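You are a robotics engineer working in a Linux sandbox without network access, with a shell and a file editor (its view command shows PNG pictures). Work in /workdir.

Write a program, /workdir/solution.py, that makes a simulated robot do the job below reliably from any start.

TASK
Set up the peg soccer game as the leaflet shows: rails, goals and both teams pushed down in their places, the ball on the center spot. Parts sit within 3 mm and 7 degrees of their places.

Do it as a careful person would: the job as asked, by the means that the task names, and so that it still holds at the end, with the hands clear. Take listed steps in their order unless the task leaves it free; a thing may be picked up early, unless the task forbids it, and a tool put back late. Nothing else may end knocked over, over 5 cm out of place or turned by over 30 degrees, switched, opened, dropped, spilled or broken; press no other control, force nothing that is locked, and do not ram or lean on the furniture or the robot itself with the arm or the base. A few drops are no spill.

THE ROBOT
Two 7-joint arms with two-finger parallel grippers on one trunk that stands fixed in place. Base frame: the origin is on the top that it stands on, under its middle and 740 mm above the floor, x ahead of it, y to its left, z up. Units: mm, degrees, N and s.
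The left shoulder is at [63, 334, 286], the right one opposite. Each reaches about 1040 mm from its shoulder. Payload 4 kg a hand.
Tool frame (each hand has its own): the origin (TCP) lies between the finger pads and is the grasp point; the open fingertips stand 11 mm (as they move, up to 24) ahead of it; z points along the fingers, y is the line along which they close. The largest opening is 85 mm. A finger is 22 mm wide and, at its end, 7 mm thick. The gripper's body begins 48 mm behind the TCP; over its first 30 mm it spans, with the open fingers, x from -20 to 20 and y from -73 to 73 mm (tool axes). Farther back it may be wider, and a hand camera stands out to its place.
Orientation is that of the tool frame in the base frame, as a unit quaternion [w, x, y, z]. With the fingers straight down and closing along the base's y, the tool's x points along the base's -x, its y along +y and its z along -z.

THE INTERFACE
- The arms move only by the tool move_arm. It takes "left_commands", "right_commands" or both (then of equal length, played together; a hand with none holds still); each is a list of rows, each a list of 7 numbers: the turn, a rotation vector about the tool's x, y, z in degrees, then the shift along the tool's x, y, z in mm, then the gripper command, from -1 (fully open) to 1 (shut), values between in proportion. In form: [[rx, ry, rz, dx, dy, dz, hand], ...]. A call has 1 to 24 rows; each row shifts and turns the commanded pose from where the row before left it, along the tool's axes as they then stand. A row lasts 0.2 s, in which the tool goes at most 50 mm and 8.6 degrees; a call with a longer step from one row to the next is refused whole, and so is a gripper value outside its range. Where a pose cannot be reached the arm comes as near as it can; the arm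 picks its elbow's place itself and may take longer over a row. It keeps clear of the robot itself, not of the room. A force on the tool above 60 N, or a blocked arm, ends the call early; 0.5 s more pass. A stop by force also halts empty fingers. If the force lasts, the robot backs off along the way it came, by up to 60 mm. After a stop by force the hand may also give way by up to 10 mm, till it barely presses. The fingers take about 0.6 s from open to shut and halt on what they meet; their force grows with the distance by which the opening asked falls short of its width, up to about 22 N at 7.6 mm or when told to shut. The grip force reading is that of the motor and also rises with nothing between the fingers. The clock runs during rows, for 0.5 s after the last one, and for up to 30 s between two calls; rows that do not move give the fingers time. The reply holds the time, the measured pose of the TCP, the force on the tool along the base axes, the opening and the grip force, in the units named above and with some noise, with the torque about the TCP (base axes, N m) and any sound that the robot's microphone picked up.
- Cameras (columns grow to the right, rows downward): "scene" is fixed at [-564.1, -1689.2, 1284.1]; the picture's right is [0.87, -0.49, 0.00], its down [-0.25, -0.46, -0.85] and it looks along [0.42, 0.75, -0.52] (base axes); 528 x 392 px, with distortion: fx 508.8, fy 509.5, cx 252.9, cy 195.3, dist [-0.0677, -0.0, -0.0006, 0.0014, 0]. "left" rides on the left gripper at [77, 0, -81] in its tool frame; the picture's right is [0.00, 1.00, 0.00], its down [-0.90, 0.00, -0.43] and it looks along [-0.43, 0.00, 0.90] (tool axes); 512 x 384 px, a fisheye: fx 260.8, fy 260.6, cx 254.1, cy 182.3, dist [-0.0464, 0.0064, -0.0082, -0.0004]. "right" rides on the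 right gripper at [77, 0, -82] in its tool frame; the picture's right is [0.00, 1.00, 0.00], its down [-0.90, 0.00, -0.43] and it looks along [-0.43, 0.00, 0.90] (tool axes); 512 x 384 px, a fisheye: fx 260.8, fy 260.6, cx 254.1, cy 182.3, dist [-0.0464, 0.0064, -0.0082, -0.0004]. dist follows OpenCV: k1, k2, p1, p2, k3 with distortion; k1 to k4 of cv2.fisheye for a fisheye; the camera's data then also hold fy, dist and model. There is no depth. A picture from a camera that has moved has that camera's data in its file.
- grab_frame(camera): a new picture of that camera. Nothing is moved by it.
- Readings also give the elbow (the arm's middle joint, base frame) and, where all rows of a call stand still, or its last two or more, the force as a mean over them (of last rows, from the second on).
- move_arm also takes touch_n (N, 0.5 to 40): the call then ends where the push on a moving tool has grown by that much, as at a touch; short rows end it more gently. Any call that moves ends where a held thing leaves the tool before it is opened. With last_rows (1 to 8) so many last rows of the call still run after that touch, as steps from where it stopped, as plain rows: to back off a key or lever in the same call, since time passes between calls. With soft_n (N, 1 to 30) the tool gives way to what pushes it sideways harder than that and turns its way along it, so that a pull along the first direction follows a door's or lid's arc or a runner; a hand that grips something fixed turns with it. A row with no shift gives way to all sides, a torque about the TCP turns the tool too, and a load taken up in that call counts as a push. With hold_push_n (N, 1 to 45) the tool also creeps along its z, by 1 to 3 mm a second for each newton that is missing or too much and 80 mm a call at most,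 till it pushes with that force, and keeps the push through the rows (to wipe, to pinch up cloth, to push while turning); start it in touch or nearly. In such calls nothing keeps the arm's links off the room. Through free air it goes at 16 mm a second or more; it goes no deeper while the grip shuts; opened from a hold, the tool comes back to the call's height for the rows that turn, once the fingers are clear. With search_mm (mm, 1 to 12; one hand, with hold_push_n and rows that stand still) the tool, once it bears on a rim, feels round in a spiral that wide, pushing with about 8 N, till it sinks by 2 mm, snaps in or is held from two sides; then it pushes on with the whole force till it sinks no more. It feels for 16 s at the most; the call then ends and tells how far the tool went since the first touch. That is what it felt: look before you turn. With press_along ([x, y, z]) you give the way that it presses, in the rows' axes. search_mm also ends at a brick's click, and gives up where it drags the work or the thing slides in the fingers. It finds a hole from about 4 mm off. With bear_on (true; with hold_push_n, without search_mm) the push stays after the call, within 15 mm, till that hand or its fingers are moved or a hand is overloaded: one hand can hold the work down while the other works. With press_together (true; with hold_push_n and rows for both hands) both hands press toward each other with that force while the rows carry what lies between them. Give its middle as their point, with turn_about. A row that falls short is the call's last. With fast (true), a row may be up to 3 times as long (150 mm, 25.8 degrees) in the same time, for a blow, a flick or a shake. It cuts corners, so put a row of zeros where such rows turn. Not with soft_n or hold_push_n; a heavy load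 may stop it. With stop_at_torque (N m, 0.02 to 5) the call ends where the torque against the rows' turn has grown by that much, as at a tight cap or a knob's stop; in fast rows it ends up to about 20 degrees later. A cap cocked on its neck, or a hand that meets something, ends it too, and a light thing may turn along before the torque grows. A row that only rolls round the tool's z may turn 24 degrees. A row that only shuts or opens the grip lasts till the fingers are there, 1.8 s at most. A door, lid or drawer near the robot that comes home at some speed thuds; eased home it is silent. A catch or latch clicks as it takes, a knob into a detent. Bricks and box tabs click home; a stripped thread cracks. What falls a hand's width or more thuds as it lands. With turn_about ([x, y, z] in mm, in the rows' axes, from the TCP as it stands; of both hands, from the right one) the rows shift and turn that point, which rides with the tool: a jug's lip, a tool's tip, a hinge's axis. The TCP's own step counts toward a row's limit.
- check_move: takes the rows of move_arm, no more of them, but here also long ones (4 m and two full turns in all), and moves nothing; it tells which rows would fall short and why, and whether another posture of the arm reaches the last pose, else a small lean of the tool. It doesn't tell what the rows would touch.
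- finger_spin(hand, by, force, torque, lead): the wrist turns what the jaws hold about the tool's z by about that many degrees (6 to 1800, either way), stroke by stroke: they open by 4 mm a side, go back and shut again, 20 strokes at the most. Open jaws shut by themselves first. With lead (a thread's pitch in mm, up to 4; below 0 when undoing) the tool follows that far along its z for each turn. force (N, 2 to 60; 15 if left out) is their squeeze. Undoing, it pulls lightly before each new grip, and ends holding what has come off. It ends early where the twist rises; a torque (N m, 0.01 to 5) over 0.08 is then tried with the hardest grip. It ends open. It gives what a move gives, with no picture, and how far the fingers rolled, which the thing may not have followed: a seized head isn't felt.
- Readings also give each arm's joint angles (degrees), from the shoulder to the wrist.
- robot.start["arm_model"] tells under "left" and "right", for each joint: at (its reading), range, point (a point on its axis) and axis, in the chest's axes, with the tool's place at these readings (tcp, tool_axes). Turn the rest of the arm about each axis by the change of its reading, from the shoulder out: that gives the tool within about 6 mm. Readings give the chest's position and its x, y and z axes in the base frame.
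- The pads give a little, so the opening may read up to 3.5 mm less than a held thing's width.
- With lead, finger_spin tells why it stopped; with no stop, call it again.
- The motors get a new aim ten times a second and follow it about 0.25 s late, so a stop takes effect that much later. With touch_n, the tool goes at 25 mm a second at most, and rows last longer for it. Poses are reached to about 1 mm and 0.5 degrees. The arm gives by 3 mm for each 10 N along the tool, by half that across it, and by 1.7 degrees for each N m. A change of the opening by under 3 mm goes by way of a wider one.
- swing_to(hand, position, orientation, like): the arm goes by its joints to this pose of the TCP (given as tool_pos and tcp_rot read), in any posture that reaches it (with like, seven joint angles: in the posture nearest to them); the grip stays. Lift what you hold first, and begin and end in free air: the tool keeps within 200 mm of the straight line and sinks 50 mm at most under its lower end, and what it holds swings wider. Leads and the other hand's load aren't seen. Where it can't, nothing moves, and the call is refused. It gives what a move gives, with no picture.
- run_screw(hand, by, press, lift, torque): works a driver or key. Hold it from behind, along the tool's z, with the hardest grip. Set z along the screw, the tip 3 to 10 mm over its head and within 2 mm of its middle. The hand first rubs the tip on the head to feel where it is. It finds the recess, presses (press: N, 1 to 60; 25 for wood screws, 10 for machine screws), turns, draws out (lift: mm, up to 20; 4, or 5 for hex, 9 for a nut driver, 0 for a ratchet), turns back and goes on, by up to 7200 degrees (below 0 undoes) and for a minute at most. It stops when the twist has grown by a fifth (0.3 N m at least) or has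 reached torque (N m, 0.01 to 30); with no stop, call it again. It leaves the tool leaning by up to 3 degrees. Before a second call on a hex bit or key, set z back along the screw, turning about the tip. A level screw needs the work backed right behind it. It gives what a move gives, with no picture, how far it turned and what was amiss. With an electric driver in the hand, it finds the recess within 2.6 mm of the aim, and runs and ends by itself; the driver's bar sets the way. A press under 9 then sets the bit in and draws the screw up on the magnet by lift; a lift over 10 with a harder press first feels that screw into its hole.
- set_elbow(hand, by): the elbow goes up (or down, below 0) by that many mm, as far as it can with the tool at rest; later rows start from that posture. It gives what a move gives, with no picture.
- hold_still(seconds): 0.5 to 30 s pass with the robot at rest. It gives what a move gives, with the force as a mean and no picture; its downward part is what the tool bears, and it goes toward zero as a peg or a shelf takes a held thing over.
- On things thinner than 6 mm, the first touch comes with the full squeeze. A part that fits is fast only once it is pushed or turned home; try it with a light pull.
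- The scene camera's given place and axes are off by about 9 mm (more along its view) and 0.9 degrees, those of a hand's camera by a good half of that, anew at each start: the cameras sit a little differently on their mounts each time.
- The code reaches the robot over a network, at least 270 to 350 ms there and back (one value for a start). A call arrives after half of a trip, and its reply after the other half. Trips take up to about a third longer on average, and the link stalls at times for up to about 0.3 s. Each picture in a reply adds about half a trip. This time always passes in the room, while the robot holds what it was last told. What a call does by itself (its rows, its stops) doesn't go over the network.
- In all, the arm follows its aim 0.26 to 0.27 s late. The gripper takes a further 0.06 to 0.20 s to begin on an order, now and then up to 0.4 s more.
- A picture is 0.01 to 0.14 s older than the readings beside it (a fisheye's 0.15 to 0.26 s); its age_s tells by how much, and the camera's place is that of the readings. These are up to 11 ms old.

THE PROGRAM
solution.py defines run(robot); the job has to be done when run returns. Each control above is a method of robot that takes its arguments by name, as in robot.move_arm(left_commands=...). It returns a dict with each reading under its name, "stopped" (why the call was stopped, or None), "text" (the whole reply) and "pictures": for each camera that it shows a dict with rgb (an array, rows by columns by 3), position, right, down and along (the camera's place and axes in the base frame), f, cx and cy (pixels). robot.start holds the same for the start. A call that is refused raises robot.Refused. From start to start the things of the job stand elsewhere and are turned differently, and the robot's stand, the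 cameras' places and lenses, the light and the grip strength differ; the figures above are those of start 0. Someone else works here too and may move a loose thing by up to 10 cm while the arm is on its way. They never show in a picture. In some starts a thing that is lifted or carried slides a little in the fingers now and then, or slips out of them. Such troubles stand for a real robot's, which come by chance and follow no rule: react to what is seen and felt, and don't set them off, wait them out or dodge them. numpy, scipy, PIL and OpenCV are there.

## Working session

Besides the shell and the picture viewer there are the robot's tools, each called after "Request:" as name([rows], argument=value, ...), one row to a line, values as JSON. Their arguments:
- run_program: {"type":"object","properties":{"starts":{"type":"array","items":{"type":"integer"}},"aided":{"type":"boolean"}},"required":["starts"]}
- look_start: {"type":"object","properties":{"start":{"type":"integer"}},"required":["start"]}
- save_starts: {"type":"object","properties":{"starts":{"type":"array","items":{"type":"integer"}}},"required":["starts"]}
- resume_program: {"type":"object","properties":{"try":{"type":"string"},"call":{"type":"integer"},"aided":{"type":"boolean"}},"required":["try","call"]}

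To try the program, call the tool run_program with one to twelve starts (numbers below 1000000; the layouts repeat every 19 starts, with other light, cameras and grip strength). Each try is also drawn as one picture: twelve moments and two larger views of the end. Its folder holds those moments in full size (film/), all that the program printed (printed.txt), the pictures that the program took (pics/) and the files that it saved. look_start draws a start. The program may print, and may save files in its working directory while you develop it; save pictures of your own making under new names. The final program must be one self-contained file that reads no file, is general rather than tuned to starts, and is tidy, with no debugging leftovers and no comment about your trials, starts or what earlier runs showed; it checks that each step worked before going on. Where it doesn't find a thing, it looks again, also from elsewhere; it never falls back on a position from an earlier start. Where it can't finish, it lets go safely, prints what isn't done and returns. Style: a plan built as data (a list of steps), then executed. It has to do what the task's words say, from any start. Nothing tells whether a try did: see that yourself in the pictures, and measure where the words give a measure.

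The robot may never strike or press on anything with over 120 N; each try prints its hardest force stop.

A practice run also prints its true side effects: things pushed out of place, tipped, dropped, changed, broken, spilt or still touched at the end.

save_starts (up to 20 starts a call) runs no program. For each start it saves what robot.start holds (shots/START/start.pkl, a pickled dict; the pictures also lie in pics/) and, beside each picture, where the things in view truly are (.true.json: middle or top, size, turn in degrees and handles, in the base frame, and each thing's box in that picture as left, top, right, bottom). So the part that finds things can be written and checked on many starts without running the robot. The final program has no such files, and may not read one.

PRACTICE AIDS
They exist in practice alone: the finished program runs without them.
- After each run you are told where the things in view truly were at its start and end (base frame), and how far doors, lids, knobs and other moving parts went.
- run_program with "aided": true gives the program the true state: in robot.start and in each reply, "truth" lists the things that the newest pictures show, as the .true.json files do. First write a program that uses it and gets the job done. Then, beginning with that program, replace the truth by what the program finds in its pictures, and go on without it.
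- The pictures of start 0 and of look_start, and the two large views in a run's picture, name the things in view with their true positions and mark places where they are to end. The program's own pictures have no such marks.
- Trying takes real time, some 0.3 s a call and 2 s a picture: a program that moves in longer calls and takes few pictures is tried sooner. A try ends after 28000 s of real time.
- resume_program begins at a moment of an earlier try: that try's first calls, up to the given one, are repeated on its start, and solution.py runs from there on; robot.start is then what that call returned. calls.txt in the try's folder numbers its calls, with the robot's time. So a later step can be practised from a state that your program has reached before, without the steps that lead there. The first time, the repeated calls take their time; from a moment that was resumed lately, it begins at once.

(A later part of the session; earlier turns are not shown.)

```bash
        """Opens the fingers a little and rises; gives the part as it was left."""
        part = Part(arm.held.kind, arm.pose @ arm.held.pose)
        if arm.force[2] > 3:
            arm.go([shift(z=(arm.force[2] - 2) / 4) @ arm.aim], 1.5)
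        arm.held = None
        arm.fingers(part.kind.width + 10)
        arm.go([shift(z=20) @ arm.aim], 6)
        arm.lift(ABOVE_PART - 10)
        return part

    def lower(self, arm, target):
        """Sets the held part down on what is under it."""
        tool = target @ inverse(arm.held.pose)
        arm.go([shift(z=4) @ tool], 5, rest=2)
        arm.move([shift(z=-4) @ tool], 0.6, touch=1.5)
        trace("lowered", self.height_over(arm, target), arm.force)

    def set_aside(self, arm):
        """Stands the held part on a free spot of the table."""
        target = self.bring(arm, self.room.free_spots()[:16], ABOVE_PLACE)
        if self.has_slid(arm, arm.picture()):
            self.show(arm)
            target = self.bring(arm, self.room.free_spots()[:16], ABOVE_PLACE)
        self.lower(arm, target)
        part = self.let_go(arm)
        part.pose = frame(part.pose[:3, 3] * (1, 1, 0), target[:3, :3])
        self.room.parts.append(part)

    def seat(self, arm, place):
        """Puts the held part into its place, which is given in the pitch's frame."""
        kind, pitch = arm.held.kind, self.room.pitch
        shown = kind in (LONG_RAIL, END_RAIL)
        if shown:
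            self.show(arm)
        guesses = Guesses(kind)
        for _ in range(6):
            spun = inverse(pitch.pose) @ self.bring(arm, [pitch.pose @ place], kind.depth + ABOVE_PLACE)
            view = arm.picture()
            if not self.check_board(pitch, view, [item.at(arm.pose) for item in arm.held.blocks()]):
                continue
            if self.has_slid(arm, view) and not shown:
                self.show(arm)
                shown = True
                continue
            if kind is BALL:
                return self.lower(arm, pitch.pose @ spun)
            if self.feel_in(arm, pitch.pose @ spun, guesses, 6):
                return
            arm.lift(ABOVE_PLACE)
            self.show(arm)
            shown, guesses = True, Guesses(kind)
        raise Trouble(f"the {kind.name} does not go into its place")
E
cat > src/h_plan.py <<'E'


# ---------------------------------------------------------------- the plan

@dataclass(eq=False)
class Step:
    """Put a part of this kind in this place (a pose in the pitch's frame)."""
    name: str
    kind: Kind
    place: np.ndarray
    part: Part = None


def make_plan(line_up):
    """The leaflet's steps, in its order."""
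    plan = [Step(f"{name} long rail", LONG_RAIL, flat(x, 0, 90, 7)) for name, x in (("far", 85), ("near", -85))]
    ends = (("red", 1), ("blue", -1))
    plan += [Step(f"end rail at the {team} end", END_RAIL, flat(0, 134 * side, 0, 18)) for team, side in ends]
    plan += [Step(f"goal at the {team} end", GOAL, flat(0, 115 * side, 0, 6)) for team, side in ends]
    plan += [Step(f"{team} player at {hole}", PLAYERS[team], flat(*hole, 0, 7))
             for team, _ in ends for hole in line_up[team]]
    return plan + [Step("ball on the center spot", BALL, flat(0, 0, 0, 17))]


class Job(Handler):
    """Executes a plan."""

    def clear_place(self, step):
        """Stands aside any loose part that lies where this step's part has to go."""
        room = self.room
        taken = Part(step.kind, room.pitch.pose @ step.place).beads()
        for part in [part for part in room.parts if not part.placed and part.board is None]:
            if gaps([shift(z=height) for height in (0, 15, 30)], taken, part.blocks()).min() < 6:
                self.take(part, lambda: self.grasps(part, room.free_spots()[:16]))
                self.set_aside(self.active)

    def take(self, part, choices):
        try:
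            return self.pick(part, choices())
        except Moved:
            if part.board is None:
                self.find_again(part.middle)
            raise

    def fetch(self, step):
        """Picks up a part for the step in a grip that suits its place; gives the arm."""
        room = self.room
        if not room.loose(step.kind):
            self.find_all_again()
        target = room.pitch.pose @ step.place
        parts = sorted(room.loose(step.kind), key=lambda part: norm(part.middle - target[:3, 3]))
        for part in parts:
            choices = self.grasps(part, [target])
            if choices and min(choice[0] for choice in choices) < 9:
                return self.take(part, lambda: choices)
        for part in parts:
            choices = self.grasps(part, room.free_spots()[:16])
            if choices:
                self.set_aside(self.take(part, lambda: choices))
                raise Trouble(f"the {step.kind.name} had to be taken anew")
        raise Trouble(f"no {step.kind.name} can be taken")

    def in_place(self, step, views):
        """Whether the views show the step's part in its place."""
        part = step.part
        match = part.kind.shape.matcher(self.room.blocks([part]))
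        fit = refine(match, views, part.pose, (sliding, (2, 2, 1)), (4, 2.5))
        off = norm(fit.pose[:3, 3] - part.pose[:3, 3])
        trace("in place", step.name, fit.share, fit.hits, off)
        return fit.share > 0.2 and off < 3

    def do(self, step):
        room = self.room
        self.clear_place(step)
        arm = self.fetch(step)
        try:
            self.seat(arm, step.place)
        except Dropped:
            self.find_again(arm.pose[:3, 3], 200)
            raise
        except Trouble:
            if arm.held:
                self.set_aside(arm)
            raise
        self.let_go(arm)
        step.part = Part(step.kind, room.pitch.pose @ step.place, room.pitch, placed=True)
        room.parts.append(step.part)
        view = arm.picture()
        room.fit_board(room.pitch, [view])
        self.in_place(step, [view])

    def execute(self, plan):
        for step in plan:
            trace("=== step", step.name)
            persist(self.do, step, tries=5)
        for arm in self.arms:
            self.park(arm)


def run(robot):
    job, plan = Job(robot), []
    try:
        plan = make_plan(job.survey())
        job.execute(plan)
        print("The game is set up.")
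    except Trouble as trouble:
        print(f"Stopped: {trouble}. Not done: {', '.join(s.name for s in plan if s.part is None) or 'everything'}.")
E
python3 - <<'E'
p='/workdir/src/a_base.py'; s=open(p).read()
s=s.replace('''class Dropped(Trouble):''','''class NoWay(Trouble):
    """A hand cannot get where it is needed."""


class Moved(Trouble):
    """Things are not where they were seen."""


class Dropped(Trouble):''')
s=s.replace('''    poses = np.asarray(poses)
    points = np.einsum("nij,kj->nki", poses[:, :3, :3], beads[:, :3]) + poses[:, None, :3, 3]
    least = np.full(len(poses), enough)
    middle = points.mean(1)
    span = (norm(beads[:, :3] - beads[:, :3].mean(0)) + beads[:, 3]).max()
    for item in blocks:
        near = np.flatnonzero(item.distance(middle) < span + least)
        if len(near):
            least[near] = np.minimum(least[near], (item.distance(points[near]) - beads[:, 3]).min(1))
    return least
''','''    poses = np.asarray(poses)
    least = np.full(len(poses), enough)
    for group in np.array_split(beads[np.argsort(beads[:, 2])], 4):
        points = group[:, :3] @ poses[:, :3, :3].transpose(0, 2, 1) + poses[:, None, :3, 3]
        middle, span = points.mean(1), (norm(group[:, :3] - group[:, :3].mean(0)) + group[:, 3]).max()
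        for item in blocks:
            near = np.flatnonzero(item.distance(middle) < span + least)
            if len(near):
                least[near] = np.minimum(least[near], (item.distance(points[near]) - group[:, 3]).min(1))
    return least
''')
open(p,'w').write(s)
p='/workdir/src/d_arm.py'; s=open(p).read()
s=s.replace('''    def roll_of(self, pose):
        """The hand's roll from the middle of the last joint's range."""
        return wrap(heading_and_lean(pose)[0] - bearing(self.wrist_of(pose)))
''','''    def roll_of(self, poses):
        """The hand's roll from the middle of the last joint's range."""
        across, along = poses[..., :3, 0], poses[..., :3, 2]
        upright = across[..., :2] + along[..., :2] * across[..., 2:] / (1.001 - along[..., 2:])
        return wrap(bearing(upright) - bearing(self.wrist_of(poses)))
''')
a=s.index("        upright = poses[:, :2, 0]"); b=s.index("        return np.max([np.zeros")
s=s[:a]+"        roll = np.abs(self.roll_of(poses))\n"+s[b:]
s=s.replace("(roll - ROLL_LIMIT + 25) / 25","(roll - ROLL_LIMIT + 35) / 35")
s=s.replace('''            poses = [poses[k] for k in np.linspace(0, len(poses) - 1, ROWS_PER_CALL).round().astype(int)]
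''','''            poses = [poses[k] for k in np.linspace(0, len(poses) - 4, ROWS_PER_CALL - 3).round().astype(int)] + poses[-3:]
''')
open(p,'w').write(s)
p='/workdir/src/c_parts.py'; s=open(p).read()
s=s.replace("            if DEBUG: print(kind.name, spot, fit.share, fit.hits, part.middle, len(near))\n","")
open(p,'w').write(s)
E
rm src/e_cell.py
cat > src/z_dbg.py <<'E'


import time as _time
TRACE = {"file": None, "robot": None, "t0": _time.process_time()}
def trace(*items):
    np.set_printoptions(precision=2, suppress=True, linewidth=200)
    def fmt(x):
        if isinstance(x, (float, np.floating)): return f"{x:.2f}"
        if isinstance(x, tuple): return "(" + " ".join(fmt(y) for y in x) + ")"
        return str(x)
    r = TRACE["robot"]
    head = f"[{r.calls} t{r.t:.0f} c{_time.process_time() - TRACE['t0']:.0f}]" if r else ""
    print(head, *map(fmt, items), file=TRACE["file"], flush=True)
E
cat > dev.py <<'E'
import pickle,time,sys,os,traceback,zlib
import numpy as np
class Wrap:
    """Logs every call for offline study."""
    def __init__(s,robot):
        s._r=robot; s.start=robot.start; s.Refused=robot.Refused; s.log=[('start',{},robot.start)]; s.truth=robot.start.get('truth'); s.t=0; s.calls=0
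    def __getattr__(s,name):
        f=getattr(s._r,name)
        def g(**kw):
            r=f(**kw); s.log.append((name,kw,r)); s.calls=len(s.log)-1; s.t=r.get('t',s.t)
            if r.get('truth'): s.truth=r['truth']
            if r.get('stopped') and "row's line" not in r['stopped']: s.core.trace('STOP',r['stopped'][:150])
            if 'sound' in r['text'] or 'microphone' in r['text']: s.core.trace('SOUND',[l for l in r['text'].split('\n') if 'sound' in l or 'microphone' in l])
            return r
        return g
    def dump(s,**extra):
        for _,_,r in s.log:
            for c in ('scene','left','right'):
                if c in r and isinstance(r[c],dict) and 'rgb' in r[c]: del r[c]
        pickle.dump((s.log,extra),open('log.pkl','wb'))
def main(robot,core):
    w=Wrap(robot); w.core=core; core.TRACE['robot']=w; core.TRACE['file']=open('trace.txt','w')
    jobs=[]; J=core.Job
    class Job(J):
        def __init__(s,r): J.__init__(s,r); jobs.append(s)
    core.Job=Job
    try: core.run(w)
    except Exception: traceback.print_exc(file=core.TRACE['file']); print('CRASH',traceback.format_exc()[-400:])
    finally:
        core.TRACE['file'].flush(); j=jobs[0]
        w.dump(mounts={a.name:a.mount for a in j.arms},pitch=j.room.pitch.pose)
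E
cat > build.sh <<'E'
#!/bin/bash
cd /workdir; cat src/[a-z]_*.py > core.py
python3 -m pyflakes core.py 2>/dev/null
{ cat core.py; cat <<'X'

_run = run
def run(robot):
    import sys; sys.path.insert(0, '/workdir')
    import dev, types
    class G:
        def __getattr__(s, k): return _run if k == 'run' else globals()[k]
        def __setattr__(s, k, v): globals()[k] = v
    dev.main(robot, G())
X
} > solution.py
E
./build.sh; python3 -c "import solution, core; print(len(core.hand_beads(34)))"; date
```

```text
339
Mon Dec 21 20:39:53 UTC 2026
```

Request:
run_program(starts=[0], aided=true)

```text
start 0: the program ran to its end; ended at 299 s after 120 calls; force stops 0; side effects: none; picture: runs/011_start0/film.png
truly, at the start (base frame, mm): long rail middle [326.0, 268.0, 27.0], turned -1.0 degrees; end rail middle [325.0, 200.0, 20.0], turned -1.0 degrees; white goal middle [290.0, -259.0, 40.0], turned -90.0 degrees; red peg player middle [334.0, -341.0, 27.0], turned -130.0 degrees; red peg player middle [586.0, -279.0, 27.0], turned 138.0 degrees; red peg player middle [223.0, -309.0, 27.0], turned -10.0 degrees; long rail middle [327.0, 302.0, 27.0], turned -1.0 degrees; end rail middle [325.0, 234.0, 20.0], turned -1.0 degrees; white goal middle [290.0, -211.0, 40.0], turned -90.0 degrees; blue peg player middle [168.0, 62.0, 27.0], turned 178.0 degrees; blue peg player middle [41.0, -157.0, 27.0], turned 93.0 degrees; blue peg player middle [220.0, -48.0, 27.0], turned -56.0 degrees; blue peg player middle [658.0, -281.0, 27.0], turned 82.0 degrees; white wooden ball middle [432.0, -306.0, 10.0], turned 159.0 degrees; peg soccer leaflet middle [629.0, -5.0, 133.0], turned -90.0 degrees; soccer pitch middle [365.0, -5.0, 9.0],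 turned -90.0 degrees
truly, at the end (base frame, mm): long rail middle [450.0, -5.0, 29.0], turned 90.0 degrees; end rail middle [325.0, 200.0, 20.0], turned -2.0 degrees; white goal middle [290.0, -259.0, 40.0], turned -90.0 degrees; red peg player middle [334.0, -341.0, 27.0], turned -130.0 degrees; red peg player middle [586.0, -279.0, 27.0], turned 138.0 degrees; red peg player middle [122.0, -38.0, 27.0], turned -147.0 degrees; red peg player middle [223.0, -309.0, 27.0], turned -10.0 degrees; long rail middle [327.0, 302.0, 27.0], turned -2.0 degrees; end rail middle [325.0, 234.0, 20.0], turned -2.0 degrees; white goal middle [290.0, -211.0, 40.0], turned -90.0 degrees; blue peg player middle [168.0, 62.0, 27.0], turned 178.0 degrees; blue peg player middle [41.0, -157.0, 27.0], turned 93.0 degrees; blue peg player middle [220.0, -48.0, 27.0], turned -56.0 degrees; blue peg player middle [658.0, -281.0, 27.0], turned 82.0 degrees; soccer pitch middle [365.0, -5.0, 9.0], turned -90.0 degrees; peg soccer leaflet middle [629.0, -5.0, 133.0], turned -90.0 degrees
Stopped: no long rail can be taken. Not done: near long rail, end rail at the red end, end rail at the blue end, goal at the red end, goal at the blue end, red player at (0, 85), red player at (-48, 20), red player at (48, 60), red player at (0, -40), blue player at (0, -85), blue player at (-48, -60), blue player at (48, -20), blue player at (0, 40), ball on the center spot.
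```

```bash
cd /workdir && ls && wc -l src/*.py && cat runs/011_start0/trace.txt | head -100
```

```text
__pycache__
build.sh
cam.py
core.py
dev.py
kit.py
mont.py
off.py
pics
runs
shots
showlog.py
solution.py
src
start0
summ.py
summ.txt
t2.py
t_find.py
t_leaf.py
t_leaf2.py
t_pitch.py
v
  222 src/a_base.py
  320 src/b_view.py
  322 src/c_parts.py
  163 src/d_arm.py
  102 src/e_room.py
  207 src/f_cell.py
  262 src/g_handle.py
  107 src/h_plan.py
   13 src/z_dbg.py
 1718 total
[19 t30 c4] calibrated left [364.94  -5.29] -0.01 0.95
[38 t74 c9] calibrated right [364.98  -5.39] -0.08 0.93
[38 t74 c10] leaflet [529.5   -6.14] 0.03 0.92
[64 t136 c14] board rack [325.8  250.77] -1.41 0.70 281
[64 t136 c15] board team stand [ 364.8  -235.24] -0.00 0.73 253
[64 t136 c55] found red player [ 585.77 -279.03   27.15] 0.00 0.92
[64 t136 c55] found red player [121.53 -38.45  27.15] 0.00 0.90
[64 t136 c55] found ball [ 431.94 -305.85    9.66] 0.05 0.88
[64 t136 c55] found red player [ 334.38 -341.42   27.15] 0.00 0.85
[64 t136 c55] found red player [ 223.3  -309.07   27.15] 0.00 0.83
[64 t136 c55] found blue player [ 658.28 -281.02   27.15] 0.00 0.74
[64 t136 c55] found blue player [168.4   61.46  27.15] 0.00 0.73
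[64 t136 c55] found blue player [  41.55 -156.78   27.15] 0.00 0.72
[89 t213 c61] board rack [325.87 250.66] -1.46 0.67 350
[89 t213 c61] board team stand [ 365.11 -235.34] -0.01 0.68 241
[89 t213 c91] found ball [ 431.9  -305.81    9.83] 0.07 0.90
[89 t213 c91] found red player [ 334.17 -341.35   27.15] 0.00 0.88
[89 t213 c91] found red player [ 585.62 -279.26   27.15] 0.00 0.87
[89 t213 c91] found red player [121.8  -38.52  27.15] 0.00 0.86
[89 t213 c91] found blue player [219.96 -48.48  27.15] 0.00 0.80
[89 t213 c91] found red player [ 223.25 -309.     27.15] 0.00 0.79
[89 t213 c91] found blue player [168.44  61.53  27.15] 0.00 0.75
[89 t213 c91] found blue player [ 657.81 -280.9    27.15] 0.00 0.73
[89 t213 c91] found blue player [  41.54 -156.69   27.15] 0.00 0.70
[89 t213 c91] === step far long rail
[91 t248 c95] pick long rail right [326.3  267.65  51.49] (-1.46 [-0.  0.])
[93 t250 c95] board rack [325.45 250.32] -1.52 0.77 89
[96 t255 c96] board rack [326.  250.8] -1.83 0.82 40
[98 t258 c96] closed 6.30 [0.17 0.09 0.06] [-0.14  0.1   1.69]
[108 t275 c96] shown 0.83 317 [ 0.11 -0.63  0.51] [-0.76  0.01 -0.18]
[113 t286 c97] board pitch [364.94  -5.48] -0.09 1.00 243
[113 t286 c97] own view 0.82 67 0.13 [0.01 0.03 0.05]
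[115 t292 c97] touch 0.45 [-0.45  0.  ] -0.26 [-0.8 -0.3  0.8] [-0.05 -0.07  0.02]
[116 t294 c97]   push 0.45 [-0.9  0.3  0.3] [-0.04 -0.08 -0.02]
[120 t299 c97] board pitch [364.95  -5.21] -0.11 0.99 274
[120 t299 c97] in place far long rail 0.84 66 0.01
[120 t299 c97] === step near long rail
[120 t299 c101] trouble: no long rail can be taken
[120 t299 c106] trouble: no long rail can be taken
[120 t299 c110] trouble: no long rail can be taken
[120 t299 c114] trouble: no long rail can be taken
[120 t299 c118] trouble: no long rail can be taken
```

```bash
cd /workdir && cat src/a_base.py src/b_view.py
```

```text
"""Sets up the peg soccer game as its leaflet shows.

The program finds the pitch, calibrates the hand cameras on its markings, reads the line-up
from the leaflet and finds the parts. It then builds a plan (a list of steps) and executes it.
Each part is measured just before it is gripped, watched while it is carried, felt into its
place with light touches and looked at again afterwards.

Units are mm, degrees and N. Poses are 4 x 4 matrices in the robot's base frame.
"""
from copy import copy
from dataclasses import dataclass
from functools import lru_cache, partial, reduce
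from itertools import islice, product

import cv2
import numpy as np
from scipy import ndimage
from scipy.spatial.transform import Rotation


class Trouble(Exception):
    """A step did not work; the message says why."""


class NoWay(Trouble):
    """A hand cannot get where it is needed."""


class Moved(Trouble):
    """Things are not where they were seen."""


class Dropped(Trouble):
    """The part has left the fingers."""


# ---------------------------------------------------------------- poses

def frame(position=(0, 0, 0), axes=None):
    pose = np.eye(4)
    pose[:3, 3] = position
    if axes is not None:
        pose[:3, :3] = axes
    return pose


def shift(x=0.0, y=0.0, z=0.0):
    return frame((x, y, z))


def turn(x=0.0, y=0.0, z=0.0):
    return frame(axes=cv2.Rodrigues(np.radians(np.array([x, y, z], float)))[0])


def flat(x, y, yaw=0.0, z=0.0):
    return shift(x, y, z) @ turn(z=yaw)


def inverse(pose):
    return frame(-pose[:3, :3].T @ pose[:3, 3], pose[:3, :3].T)


def carry(pose, points):
    return np.asarray(points, float) @ pose[:3, :3].T + pose[:3, 3]


def turn_of(pose):
    return Rotation.from_matrix(pose[:3, :3]).as_rotvec(degrees=True)


def blend(a, b, share):
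    step = inverse(a) @ b
    return a @ shift(*(share * step[:3, 3])) @ turn(*(share * turn_of(step)))


def norm(vectors):
    return np.sqrt(np.einsum("...i,...i", vectors, vectors))


def unit(vectors):
    vectors = np.asarray(vectors, float)
    return vectors / (norm(vectors)[..., None] + 1e-12)


def wrap(angle):
    return (angle + 180) % 360 - 180


def bearing(vector):
    return np.degrees(np.arctan2(vector[..., 1], vector[..., 0]))


def circle(count):
    angles = (np.arange(count) + 0.5) * 2 * np.pi / count
    return np.c_[np.cos(angles), np.sin(angles)]


def angle_between(a, b):
    return np.degrees(np.arccos(np.clip(np.sum(unit(a) * unit(b), -1), -1, 1)))


def swing(a, b):
    """The shortest turn that takes direction a to direction b."""
    return turn(*(unit(np.cross(a, b)) * angle_between(a, b)))


UP = np.array([0.0, 0.0, 1.0])
FINGERS_DOWN = turn(x=180)


def hand_pose(position, heading, lean=(0.0, 0.0)):
    """Fingers down with the camera toward heading, then leaned about the base's x and y."""
    return frame(position) @ turn(*lean) @ turn(z=heading) @ FINGERS_DOWN


def heading_and_lean(pose):
    lean = swing(-UP, pose[:3, 2])
    return bearing(lean[:3, :3].T @ pose[:3, 0]), turn_of(lean)[:2]


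# ---------------------------------------------------------------- room taken by things

class Block:
    """A box with rounded edges; with two half sizes of zero it is a rod."""

    def __init__(self, pose, half, radius=0.0):
        self.pose, self.half, self.radius = pose, np.array(half, float), radius

    def local(self, points):
        """The points' x, y and z along the block's axes."""
        points = (points - self.pose[:3, 3]) @ self.pose[:3, :3]
        return points[..., 0], points[..., 1], points[..., 2]

    def at(self, pose):
        return Block(pose @ self.pose, self.half, self.radius)

    def distance(self, points):
        beyond = [np.abs(along) - half for along, half in zip(self.local(points), self.half)]
        outside = np.sqrt(sum(np.maximum(b, 0) ** 2 for b in beyond))
        return outside + np.minimum(reduce(np.maximum, beyond), 0) - self.radius

    def hides(self, points, eye, margin=0.0):
        """Which points have the block between them and the eye."""
        enter, leave = 0.0, 1.0
        for start, end, half in zip(self.local(points), self.local(eye), self.half + 0.85 * self.radius + margin):
            way = end - start + 1e-7
            first, second = (-half - start) / way, (half - start) / way
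            enter, leave = np.maximum(enter, np.minimum(first, second)), np.minimum(leave, np.maximum(first, second))
        return enter < leave

    def beads(self, spacing):
        """Spheres (x, y, z, radius) that outline the block."""
        lines = [np.linspace(-h, h, int(np.ceil(2 * h / spacing)) + 1) for h in self.half]
        points = np.array(list(product(*lines)))
        points = points[(np.abs(points) >= self.half - 1e-6).any(1)]
        return np.c_[carry(self.pose, points), np.full(len(points), self.radius)]


def block(xs, ys, zs, radius=0.0):
    spans = np.array([xs, ys, zs], float)
    return Block(frame(spans.mean(1)), np.abs(spans[:, 1] - spans[:, 0]) / 2, radius)


def rod(a, b, radius):
    a, b = np.array(a, float), np.array(b, float)
    return Block(frame((a + b) / 2) @ swing(UP, b - a), (0, 0, norm(b - a) / 2), radius)


def hidden(points, eye, blocks):
    return reduce(np.logical_or, [item.hides(points, eye) for item in blocks], np.zeros(points.shape[:-1], bool))


def gaps(poses, beads, blocks, enough=40.0):
    """For each pose, the least distance of the beads from the blocks, capped at enough."""
    poses = np.asarray(poses)
    least = np.full(len(poses), enough)
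    for group in np.array_split(beads[np.argsort(beads[:, 2])], 4):
        points = group[:, :3] @ poses[:, :3, :3].transpose(0, 2, 1) + poses[:, None, :3, 3]
        middle, span = points.mean(1), (norm(group[:, :3] - group[:, :3].mean(0)) + group[:, 3]).max()
        for item in blocks:
            near = np.flatnonzero(item.distance(middle) < span + least)
            if len(near):
                least[near] = np.minimum(least[near], (item.distance(points[near]) - group[:, 3]).min(1))
    return least


# ---------------------------------------------------------------- the robot's shape

FULL_OPENING = 85.0
UPPER_ARM, FOREARM, HAND_LENGTH = 420.8, 314.4, 309.5
CAMERA_MOUNT = shift(76.9, 0, -81.4) @ turn(y=-25.5) @ turn(z=90)
MAST = [rod((0, 0, -40), (0, 0, 10), 60), block((-130, 70), (-28, 28), (60, 108)),
        rod((0, 0, 100), (-170, 0, 750), 22)]


def fingertip(opening):
    """How far the fingertips stand ahead of the TCP."""
    return 24.5 - 13.2 * (max(opening, 0.0) / FULL_OPENING) ** 2.6


def finger_blocks(opening):
    tip, face = fingertip(opening), opening / 2
    blocks = []
    for side in (-1, 1):
        blocks += [
            block((-10, 10), (side * (face + 1), side * (face + 6.5)), (tip - 38, tip - 1), 1),
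            block((-7, 7), (side * (face + 8), side * (face + 13.5)), (tip - 42, tip - 7), 1),
            block((-8, 8), (side * (face + 6), side * (face + 24)), (tip - 50, tip - 48), 6),
            rod((-6, side * (face + 23), tip - 50), (-6, side * (55 + opening / 12), tip - 94), 8),
            rod((6, side * (face + 23), tip - 50), (6, side * (55 + opening / 12), tip - 94), 8),
            rod((-12, side * (face + 8), tip - 56), (-12, side * 14, -68), 8),
            rod((12, side * (face + 8), tip - 56), (12, side * 14, -68), 8)]
    return blocks + [block((-10, 10), (-16, 16), (-80, -58), 10)]


@lru_cache(maxsize=None)
def hand_beads(opening):
    fingers = [item.beads(7 + item.radius) for item in finger_blocks(opening)]
    body = [rod((0, 0, -118), (0, 0, -150), 42), rod((0, 0, -170), (0, 0, -310), 47),
            block((-48, -42), (-8, 8), (-118, -89), 10), block((72, 90), (-6, 6), (-108, -90), 11),
            rod((40, 0, -125), (70, 0, -108), 10), block((45, 62), (-22, 22), (-170, -150), 26)]
    return np.vstack(fingers + [item.beads(item.radius) for item in body])


# ---------------------------------------------------------------- pictures

def colour_score(rgb, colour):
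    """From -1 (not that colour) to 1 (that colour), for white-balanced pixels."""
    r, g, b = rgb[..., 0], rgb[..., 1], rgb[..., 2]
    total = r + g + b + 30
    red = (r - g - np.maximum(g - b, 0)) / total
    margin = {
        "green": lambda: (g - np.maximum(r, b)) / total - 0.045,
        "red": lambda: (red - 0.135) * 0.7,
        "blue": lambda: (b - np.maximum(r, g)) / total - 0.085,
        "yellow": lambda: np.minimum((g - b) / total - 0.165, (r - g) / total + 0.02),
        "wood": lambda: np.minimum(np.minimum((r - b) / total - 0.07, 0.17 - red), (r - g) / total + 0.02),
        "plain": lambda: 0.06 - (np.maximum(np.maximum(r, g), b) - np.minimum(np.minimum(r, g), b)) / total,
    }[colour]()
    return np.clip(margin / 0.035, -1, 1)


def white_balance(rgb):
    """Gains that turn the table, the walls and the paper grey."""
    pixels = rgb.reshape(-1, 3)[::7].astype(float)
    pixels = pixels[(pixels.min(1) > 70) & (pixels.max(1) < 250)]
    gains = np.ones(3)
    for tolerance in (0.35, 0.15, 0.08):
        balanced = pixels * gains
        grey = pixels[np.ptp(balanced, axis=1) < tolerance * balanced.max(1)]
        if len(grey) > 100:
            gains = np.median(grey.mean(1, keepdims=True) / grey, axis=0)
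    return gains.astype(np.float32)


class View:
    """A picture, with the means to relate its pixels to points in the room."""

    def __init__(self, picture, gains, tool=None, mount=CAMERA_MOUNT, opening=FULL_OPENING, camera="scene"):
        self.rgb = cv2.GaussianBlur(picture["rgb"].astype(np.float32) * gains, (0, 0), 0.7)
        self.white = reduce(np.minimum, cv2.split(self.rgb))
        self.focal = np.array([picture["f"], picture.get("fy", picture["f"])])
        self.centre = np.array([picture["cx"], picture["cy"]])
        self.dist = np.array(picture.get("dist", np.zeros(5)), float)
        self.fisheye = picture.get("model") == "fisheye"
        axes = Rotation.from_matrix(np.stack([picture[k] for k in ("right", "down", "along")], 1))
        self.pose = frame(picture["position"], axes.as_matrix())
        self.tool, self.opening, self.camera = None, opening, camera
        self.scores = {}
        self.clear = np.ones(self.rgb.shape[:2], np.float32)
        if tool is not None:
            self.tool = frame(tool[:3, 3], self.pose[:3, :3] @ CAMERA_MOUNT[:3, :3].T)
            self.remount(mount)

    @property
    def eye(self):
        return self.pose[:3, 3]

    def remount(self, mount):
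        """Takes a new estimate of the camera's place on the hand, and masks the hand out."""
        self.pose = self.tool @ mount
        hidden = np.zeros(self.rgb.shape[:2], np.uint8)
        for item in finger_blocks(self.opening):
            corners = Block(item.pose, item.half + item.radius).beads(20)[:, :3]
            pixels = self.project(carry(self.tool, corners)).round().astype(np.int32)
            cv2.fillConvexPoly(hidden, cv2.convexHull(pixels), 1)
        rows, columns = np.indices(hidden.shape)
        hidden[np.hypot(columns - self.centre[0], rows - self.centre[1]) > 256] = 1
        self.clear = 1 - cv2.dilate(hidden, np.ones((5, 5), np.uint8)).astype(np.float32)

    def seen_from(self, pose):
        """The same view, with its place given in the frame of this pose."""
        view = copy(self)
        view.pose = inverse(pose) @ self.pose
        return view

    def project(self, points, pose=None):
        pose = self.pose if pose is None else pose
        local = (points - pose[:3, 3]) @ pose[:3, :3]
        radius = np.hypot(local[..., 0], local[..., 1]) + 1e-9
        angle = np.minimum(np.arctan2(radius, local[..., 2]), 1.3 if self.fisheye else 0.8)
        k = self.dist
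        if self.fisheye:
            t = angle ** 2
            spread = angle * (1 + t * (k[0] + t * (k[1] + t * (k[2] + t * k[3]))))
        else:
            t = np.tan(angle) ** 2
            spread = np.tan(angle) * (1 + t * (k[0] + t * k[1]))
        return local[..., :2] * (spread / radius)[..., None] * self.focal + self.centre

    @staticmethod
    def sample(image, pixels):
        pixels = np.asarray(pixels, np.float32)
        grid = pixels.reshape(-1, 2)
        padded = np.pad(grid, ((0, -len(grid) % 1024), (0, 0))).reshape(-1, 1024, 2)
        if not len(padded):
            return np.zeros(pixels.shape[:-1] + image.shape[2:], np.float32)
        values = cv2.remap(image, padded, None, cv2.INTER_LINEAR)
        return values.reshape(-1, *image.shape[2:])[:len(grid)].reshape(pixels.shape[:-1] + image.shape[2:])

    def score(self, colour, points, pixels):
        if colour == "white spot":
            return self.white_spot(pixels, 10 * self.focal[0] / norm(points - self.eye))
        if colour not in self.scores:
            self.scores[colour] = colour_score(self.rgb, colour)
        return self.sample(self.scores[colour], pixels)

    def white_spot(self, pixels, radius):
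        """From -1 to 1: whether there is a white spot of this radius, with darker things round it."""
        ring = circle(8)[:, None, :] * radius.reshape(-1, 1)
        inside, around = (np.sort(self.sample(self.white, pixels.reshape(-1, 2) + k * ring), 0) for k in (0.4, 1.5))
        return np.clip(((inside[3] - around[-2]) / (around[-2] + 30) - 0.05) / 0.1, -1, 1).reshape(radius.shape)

    def sees(self, pixels):
        return self.sample(self.clear, pixels) > 0.99


def mean_score(views, colour, points, weights=None):
    """The colour's score at these points, averaged over the views that show them."""
    total, count = np.zeros(points.shape[:-1]), np.zeros(points.shape[:-1])
    for view, weight in zip(views, weights or [1.0] * len(views)):
        pixels = view.project(points)
        weight = weight * view.sample(view.clear, pixels)
        total += weight * view.score(colour, points, pixels)
        count += weight
    return total / (count + 0.3)


def table_grid(centre, reach, step):
    xs = np.arange(-reach, reach + step / 2, step)
    return np.stack(np.meshgrid(centre[0] + xs, centre[1] + xs, [0.0], indexing="ij"), -1)[:, :, 0]


def search(views, marks, centre, reach, yaws, step=5.0):
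    """Slides a pattern of marks (x, y, z, colour, weight) over the table; gives the best score and pose."""
    margin = int(max(np.hypot(mark[0], mark[1]) for mark in marks) / step) + 2
    grid = table_grid(centre, round(reach / step) * step + margin * step, step)
    maps = {key: mean_score(views, key[1], grid + key[0] * UP).astype(np.float32)
            for key in {mark[2:4] for mark in marks}}
    size = len(grid) - 2 * margin
    best, best_yaw = np.full((size, size), -np.inf), np.zeros((size, size))
    for yaw in yaws:
        offsets = np.round(carry(turn(z=yaw), [mark[:3] for mark in marks]) / step).astype(int) + margin
        total = np.zeros((size, size), np.float32)
        for (i, j, _), mark in zip(offsets, marks):
            total += mark[4] * maps[mark[2:4]][i:i + size, j:j + size]
        best_yaw[total > best] = yaw
        best = np.maximum(best, total)
    i, j = np.unravel_index(ndimage.uniform_filter(best, 3).argmax(), best.shape)
    return best[i, j] / sum(abs(mark[4]) for mark in marks), flat(*grid[i + margin, j + margin, :2], best_yaw[i, j])


def marks_on(xs, ys, z, colour, weight):
    """Marks on a grid, which share the given weight."""
    return [(x, y, z, colour, weight / (len(xs) * len(ys))) for x in xs for y in ys]


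def profiles(view, points, tangents, outward, reach):
    """Colours along short lines across a curve: (pixels, normals, offsets, colours, fully seen)."""
    pixels = view.project(points)
    along = view.project(points + 0.2 * tangents) - pixels
    normals = unit(np.stack([along[:, 1], -along[:, 0]], 1))
    normals *= np.where(np.sum((view.project(points + 0.2 * outward) - pixels) * normals, 1) < 0, -1, 1)[:, None]
    offsets = np.arange(-round(2 * reach) - 8, round(2 * reach) + 9) / 2
    lines = pixels[:, None] + offsets[None, :, None] * normals[:, None]
    seen = view.sees(lines[:, [4, len(offsets) // 2, -5]]).all(1)
    return pixels, normals, offsets[8:-8], view.sample(view.rgb, lines), seen


def beside(values, pixels):
    """The values that many pixels further out along each profile."""
    start = 8 + round(2 * pixels)
    return values[:, start:values.shape[1] - 16 + start]


def peak_offsets(strength, offsets, preference):
    """Where each row's best peak is, its column, and whether it is a true peak."""
    inner = strength[:, 1:-1]
    is_peak = (inner >= strength[:, :-2]) & (inner > strength[:, 2:])
    column = np.where(is_peak, inner * preference[:, 1:-1], -1).argmax(1)
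    rows = np.arange(len(column))
    before, top, after = (strength[rows, column + k] for k in range(3))
    fine = np.clip(0.5 * (before - after) / np.minimum(before - 2 * top + after, -1e-6), -1, 1)
    return offsets[column + 1] + fine / 2, column + 1, is_peak[rows, column]


@dataclass
class Matches:
    """Model points, the pixels where their edges were found, and the edges' normals."""
    view: View
    points: np.ndarray
    pixels: np.ndarray
    normals: np.ndarray
    tried: int

    def misses(self, pose, camera=None):
        return np.sum((self.view.project(carry(pose, self.points), camera) - self.pixels) * self.normals, 1)


@dataclass
class Fit:
    """A pose, and the share and number of the visible model points that lie on a found edge."""
    pose: np.ndarray
    share: float
    hits: int


def support(matches, pose, within=1.0):
    hits = sum(np.count_nonzero(np.abs(m.misses(pose)) < within) for m in matches)
    return hits / max(sum(m.tried for m in matches), 1), hits


def improve(misses, values, sizes, scale):
    """One robust least-squares step; the values are expected to stay within about their sizes."""
    errors = misses(values)
    slopes = np.stack([(misses(values + step) - errors) / step.max() for step in np.diag(sizes) / 100], 1)
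    change = np.zeros(len(values))
    for _ in range(6):
        weighted = slopes.T / (scale ** 2 + (errors + slopes @ change) ** 2)
        change = -np.linalg.solve(weighted @ slopes + np.diag(sizes ** -2.0), weighted @ errors + values / sizes ** 2)
    return values + change


def refine(match, views, pose, freedom, reaches=(7, 4, 2.5)):
    """Fits a pose to edges; gives it with its support. freedom is (how to adjust a pose, by how much)."""
    adjust, sizes = freedom
    start, values = pose, np.zeros(len(sizes))
    for reach in reaches:
        matches = [match(view, pose, reach) for view in views]

        def misses(x):
            trial = adjust(start, x)
            return np.concatenate([m.misses(trial) for m in matches])

        values = improve(misses, values, np.array(sizes, float), reach / 4)
        pose = adjust(start, values)
    return Fit(pose, *support([match(view, pose, 2.5) for view in views], pose))


def sliding(pose, x):
    """A shift along the table and a turn about the vertical."""
    return shift(x[0], x[1]) @ frame(pose[:3, 3], turn(z=x[2])[:3, :3] @ pose[:3, :3])


def about(point):
    """Shifts and turns of a pose about one of its own points."""
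    there, back = shift(*point), shift(*np.negative(point))
    return lambda pose, x: pose @ there @ shift(*x[:3]) @ turn(*x[3:]) @ back


ON_TABLE = sliding, (20, 20, 10)


# ---------------------------------------------------------------- the pitch

PITCH_TOP = 18.0
FIELD_HOLES = list(product((-48, 48), (-60, -20, 20, 60))) + [(0, -40), (0, 40)]
KEEPER_HOLES = {"red": (0, 85), "blue": (0, -85)}
PITCH_MARKS = (marks_on((-88, -60, 60, 88), np.linspace(-138, 138, 7), PITCH_TOP, "green", 3)
               + marks_on((-15, 15), (-55, 0, 55), PITCH_TOP, "green", 0.5)
               + marks_on((-18, 18), (88, 102, 118), PITCH_TOP, "red", 1)
               + marks_on((-18, 18), (-88, -102, -118), PITCH_TOP, "blue", 1)
               + marks_on((-112, 112), np.linspace(-130, 130, 5), PITCH_TOP, "green", -1)
               + marks_on((-80, 0, 80), (-162, 162), PITCH_TOP, "green", -0.6))


def pitch_markings():
    """Rows of x, y, normal x, normal y, and 1 for a hole's rim or 0 for a white line."""
    rows = []
    for side in (-1, 1):
        rows += [(side * 77.25, y, 1, 0, 0) for y in np.arange(-122, 123, 6)]
        rows += [(x, side * 128.45, 0, 1, 0) for x in np.arange(-72, 73, 4)]
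        rows += [(x, side * 75.65, 0, 1, 0) for x in np.arange(-28, 29, 4)]
        rows += [(side * x, -0.1, 0, 1, 0) for x in np.arange(30, 73, 4)]
        rows += [(x, side * y, 1, 0, 0) for x in (-33.3, 33.3) for y in np.arange(81, 107, 4)]
    rings = [(0, 0, 25.0, 28, 0)] + [(x, y, 5.15, 10, 1) for x, y in FIELD_HOLES + list(KEEPER_HOLES.values())]
    rings += [(x, y, 4.3, 8, 1) for x, y in product((-28, 28), (-115, 115))]
    for x, y, radius, count, rim in rings:
        rows += [(x + radius * c, y + radius * s, c, s, rim) for c, s in circle(count)]
    return np.array(rows, float)


MARKINGS = pitch_markings()


def match_pitch(view, pose, reach, blocks=()):
    points = np.c_[MARKINGS[:, :2], np.full(len(MARKINGS), PITCH_TOP)]
    outward = np.c_[MARKINGS[:, 2:4], np.zeros(len(MARKINGS))] @ pose[:3, :3].T
    pixels, normals, offsets, colours, seen = profiles(view, carry(pose, points), np.cross(UP, outward), outward, reach)
    seen &= ~hidden(carry(pose, points), view.eye, blocks)
    white, bright, rim = colours.min(2), colours.max(2), MARKINGS[:, 4:] > 0
    ridge = beside(white, 0) - (beside(white, -2) + beside(white, 2)) / 2
    strength = np.where(rim, beside(bright, 1) - beside(bright, -1), ridge)
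    contrast = np.where(rim, strength, beside(white, 0) - np.maximum(beside(white, -3.5), beside(white, 3.5)))
    painted = np.max([colour_score(beside(colours, 3.5), c) for c in ("green", "red", "blue")], 0) > 0
    where, column, found = peak_offsets(strength, offsets, painted * (contrast > 8) + 1e-3)
    rows = np.arange(len(points))
    found &= seen & painted[rows, column] & (contrast[rows, column] > 8)
    return Matches(view, points[found], (pixels + where[:, None] * normals)[found], normals[found], seen.sum())


def calibrate(views, mount, pitch):
    """Fits a camera's place on its hand, together with the pitch's pose, to views of the pitch."""
    values, sizes = np.zeros(9), np.array([8, 8, 8, 0.8, 0.8, 0.8, 60, 60, 20])
    step = inverse(CAMERA_MOUNT) @ mount
    values[:6] = *step[:3, 3], *turn_of(step)

    def estimates(x):
        return CAMERA_MOUNT @ shift(*x[:3]) @ turn(*x[3:6]), pitch @ flat(*x[6:])

    for reach in (10, 7, 4, 2.5, 2.5):
        matches = [match_pitch(view, estimates(values)[1], reach) for view in views]

        def misses(x):
            camera, pose = estimates(x)
            return np.concatenate([m.misses(pose, m.view.tool @ camera) for m in matches])

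        values = improve(misses, values, sizes, reach / 6)
        for view in views:
            view.remount(estimates(values)[0])
    mount, pitch = estimates(values)
    return mount, pitch, min(support([m], pitch)[0] for m in matches)
```

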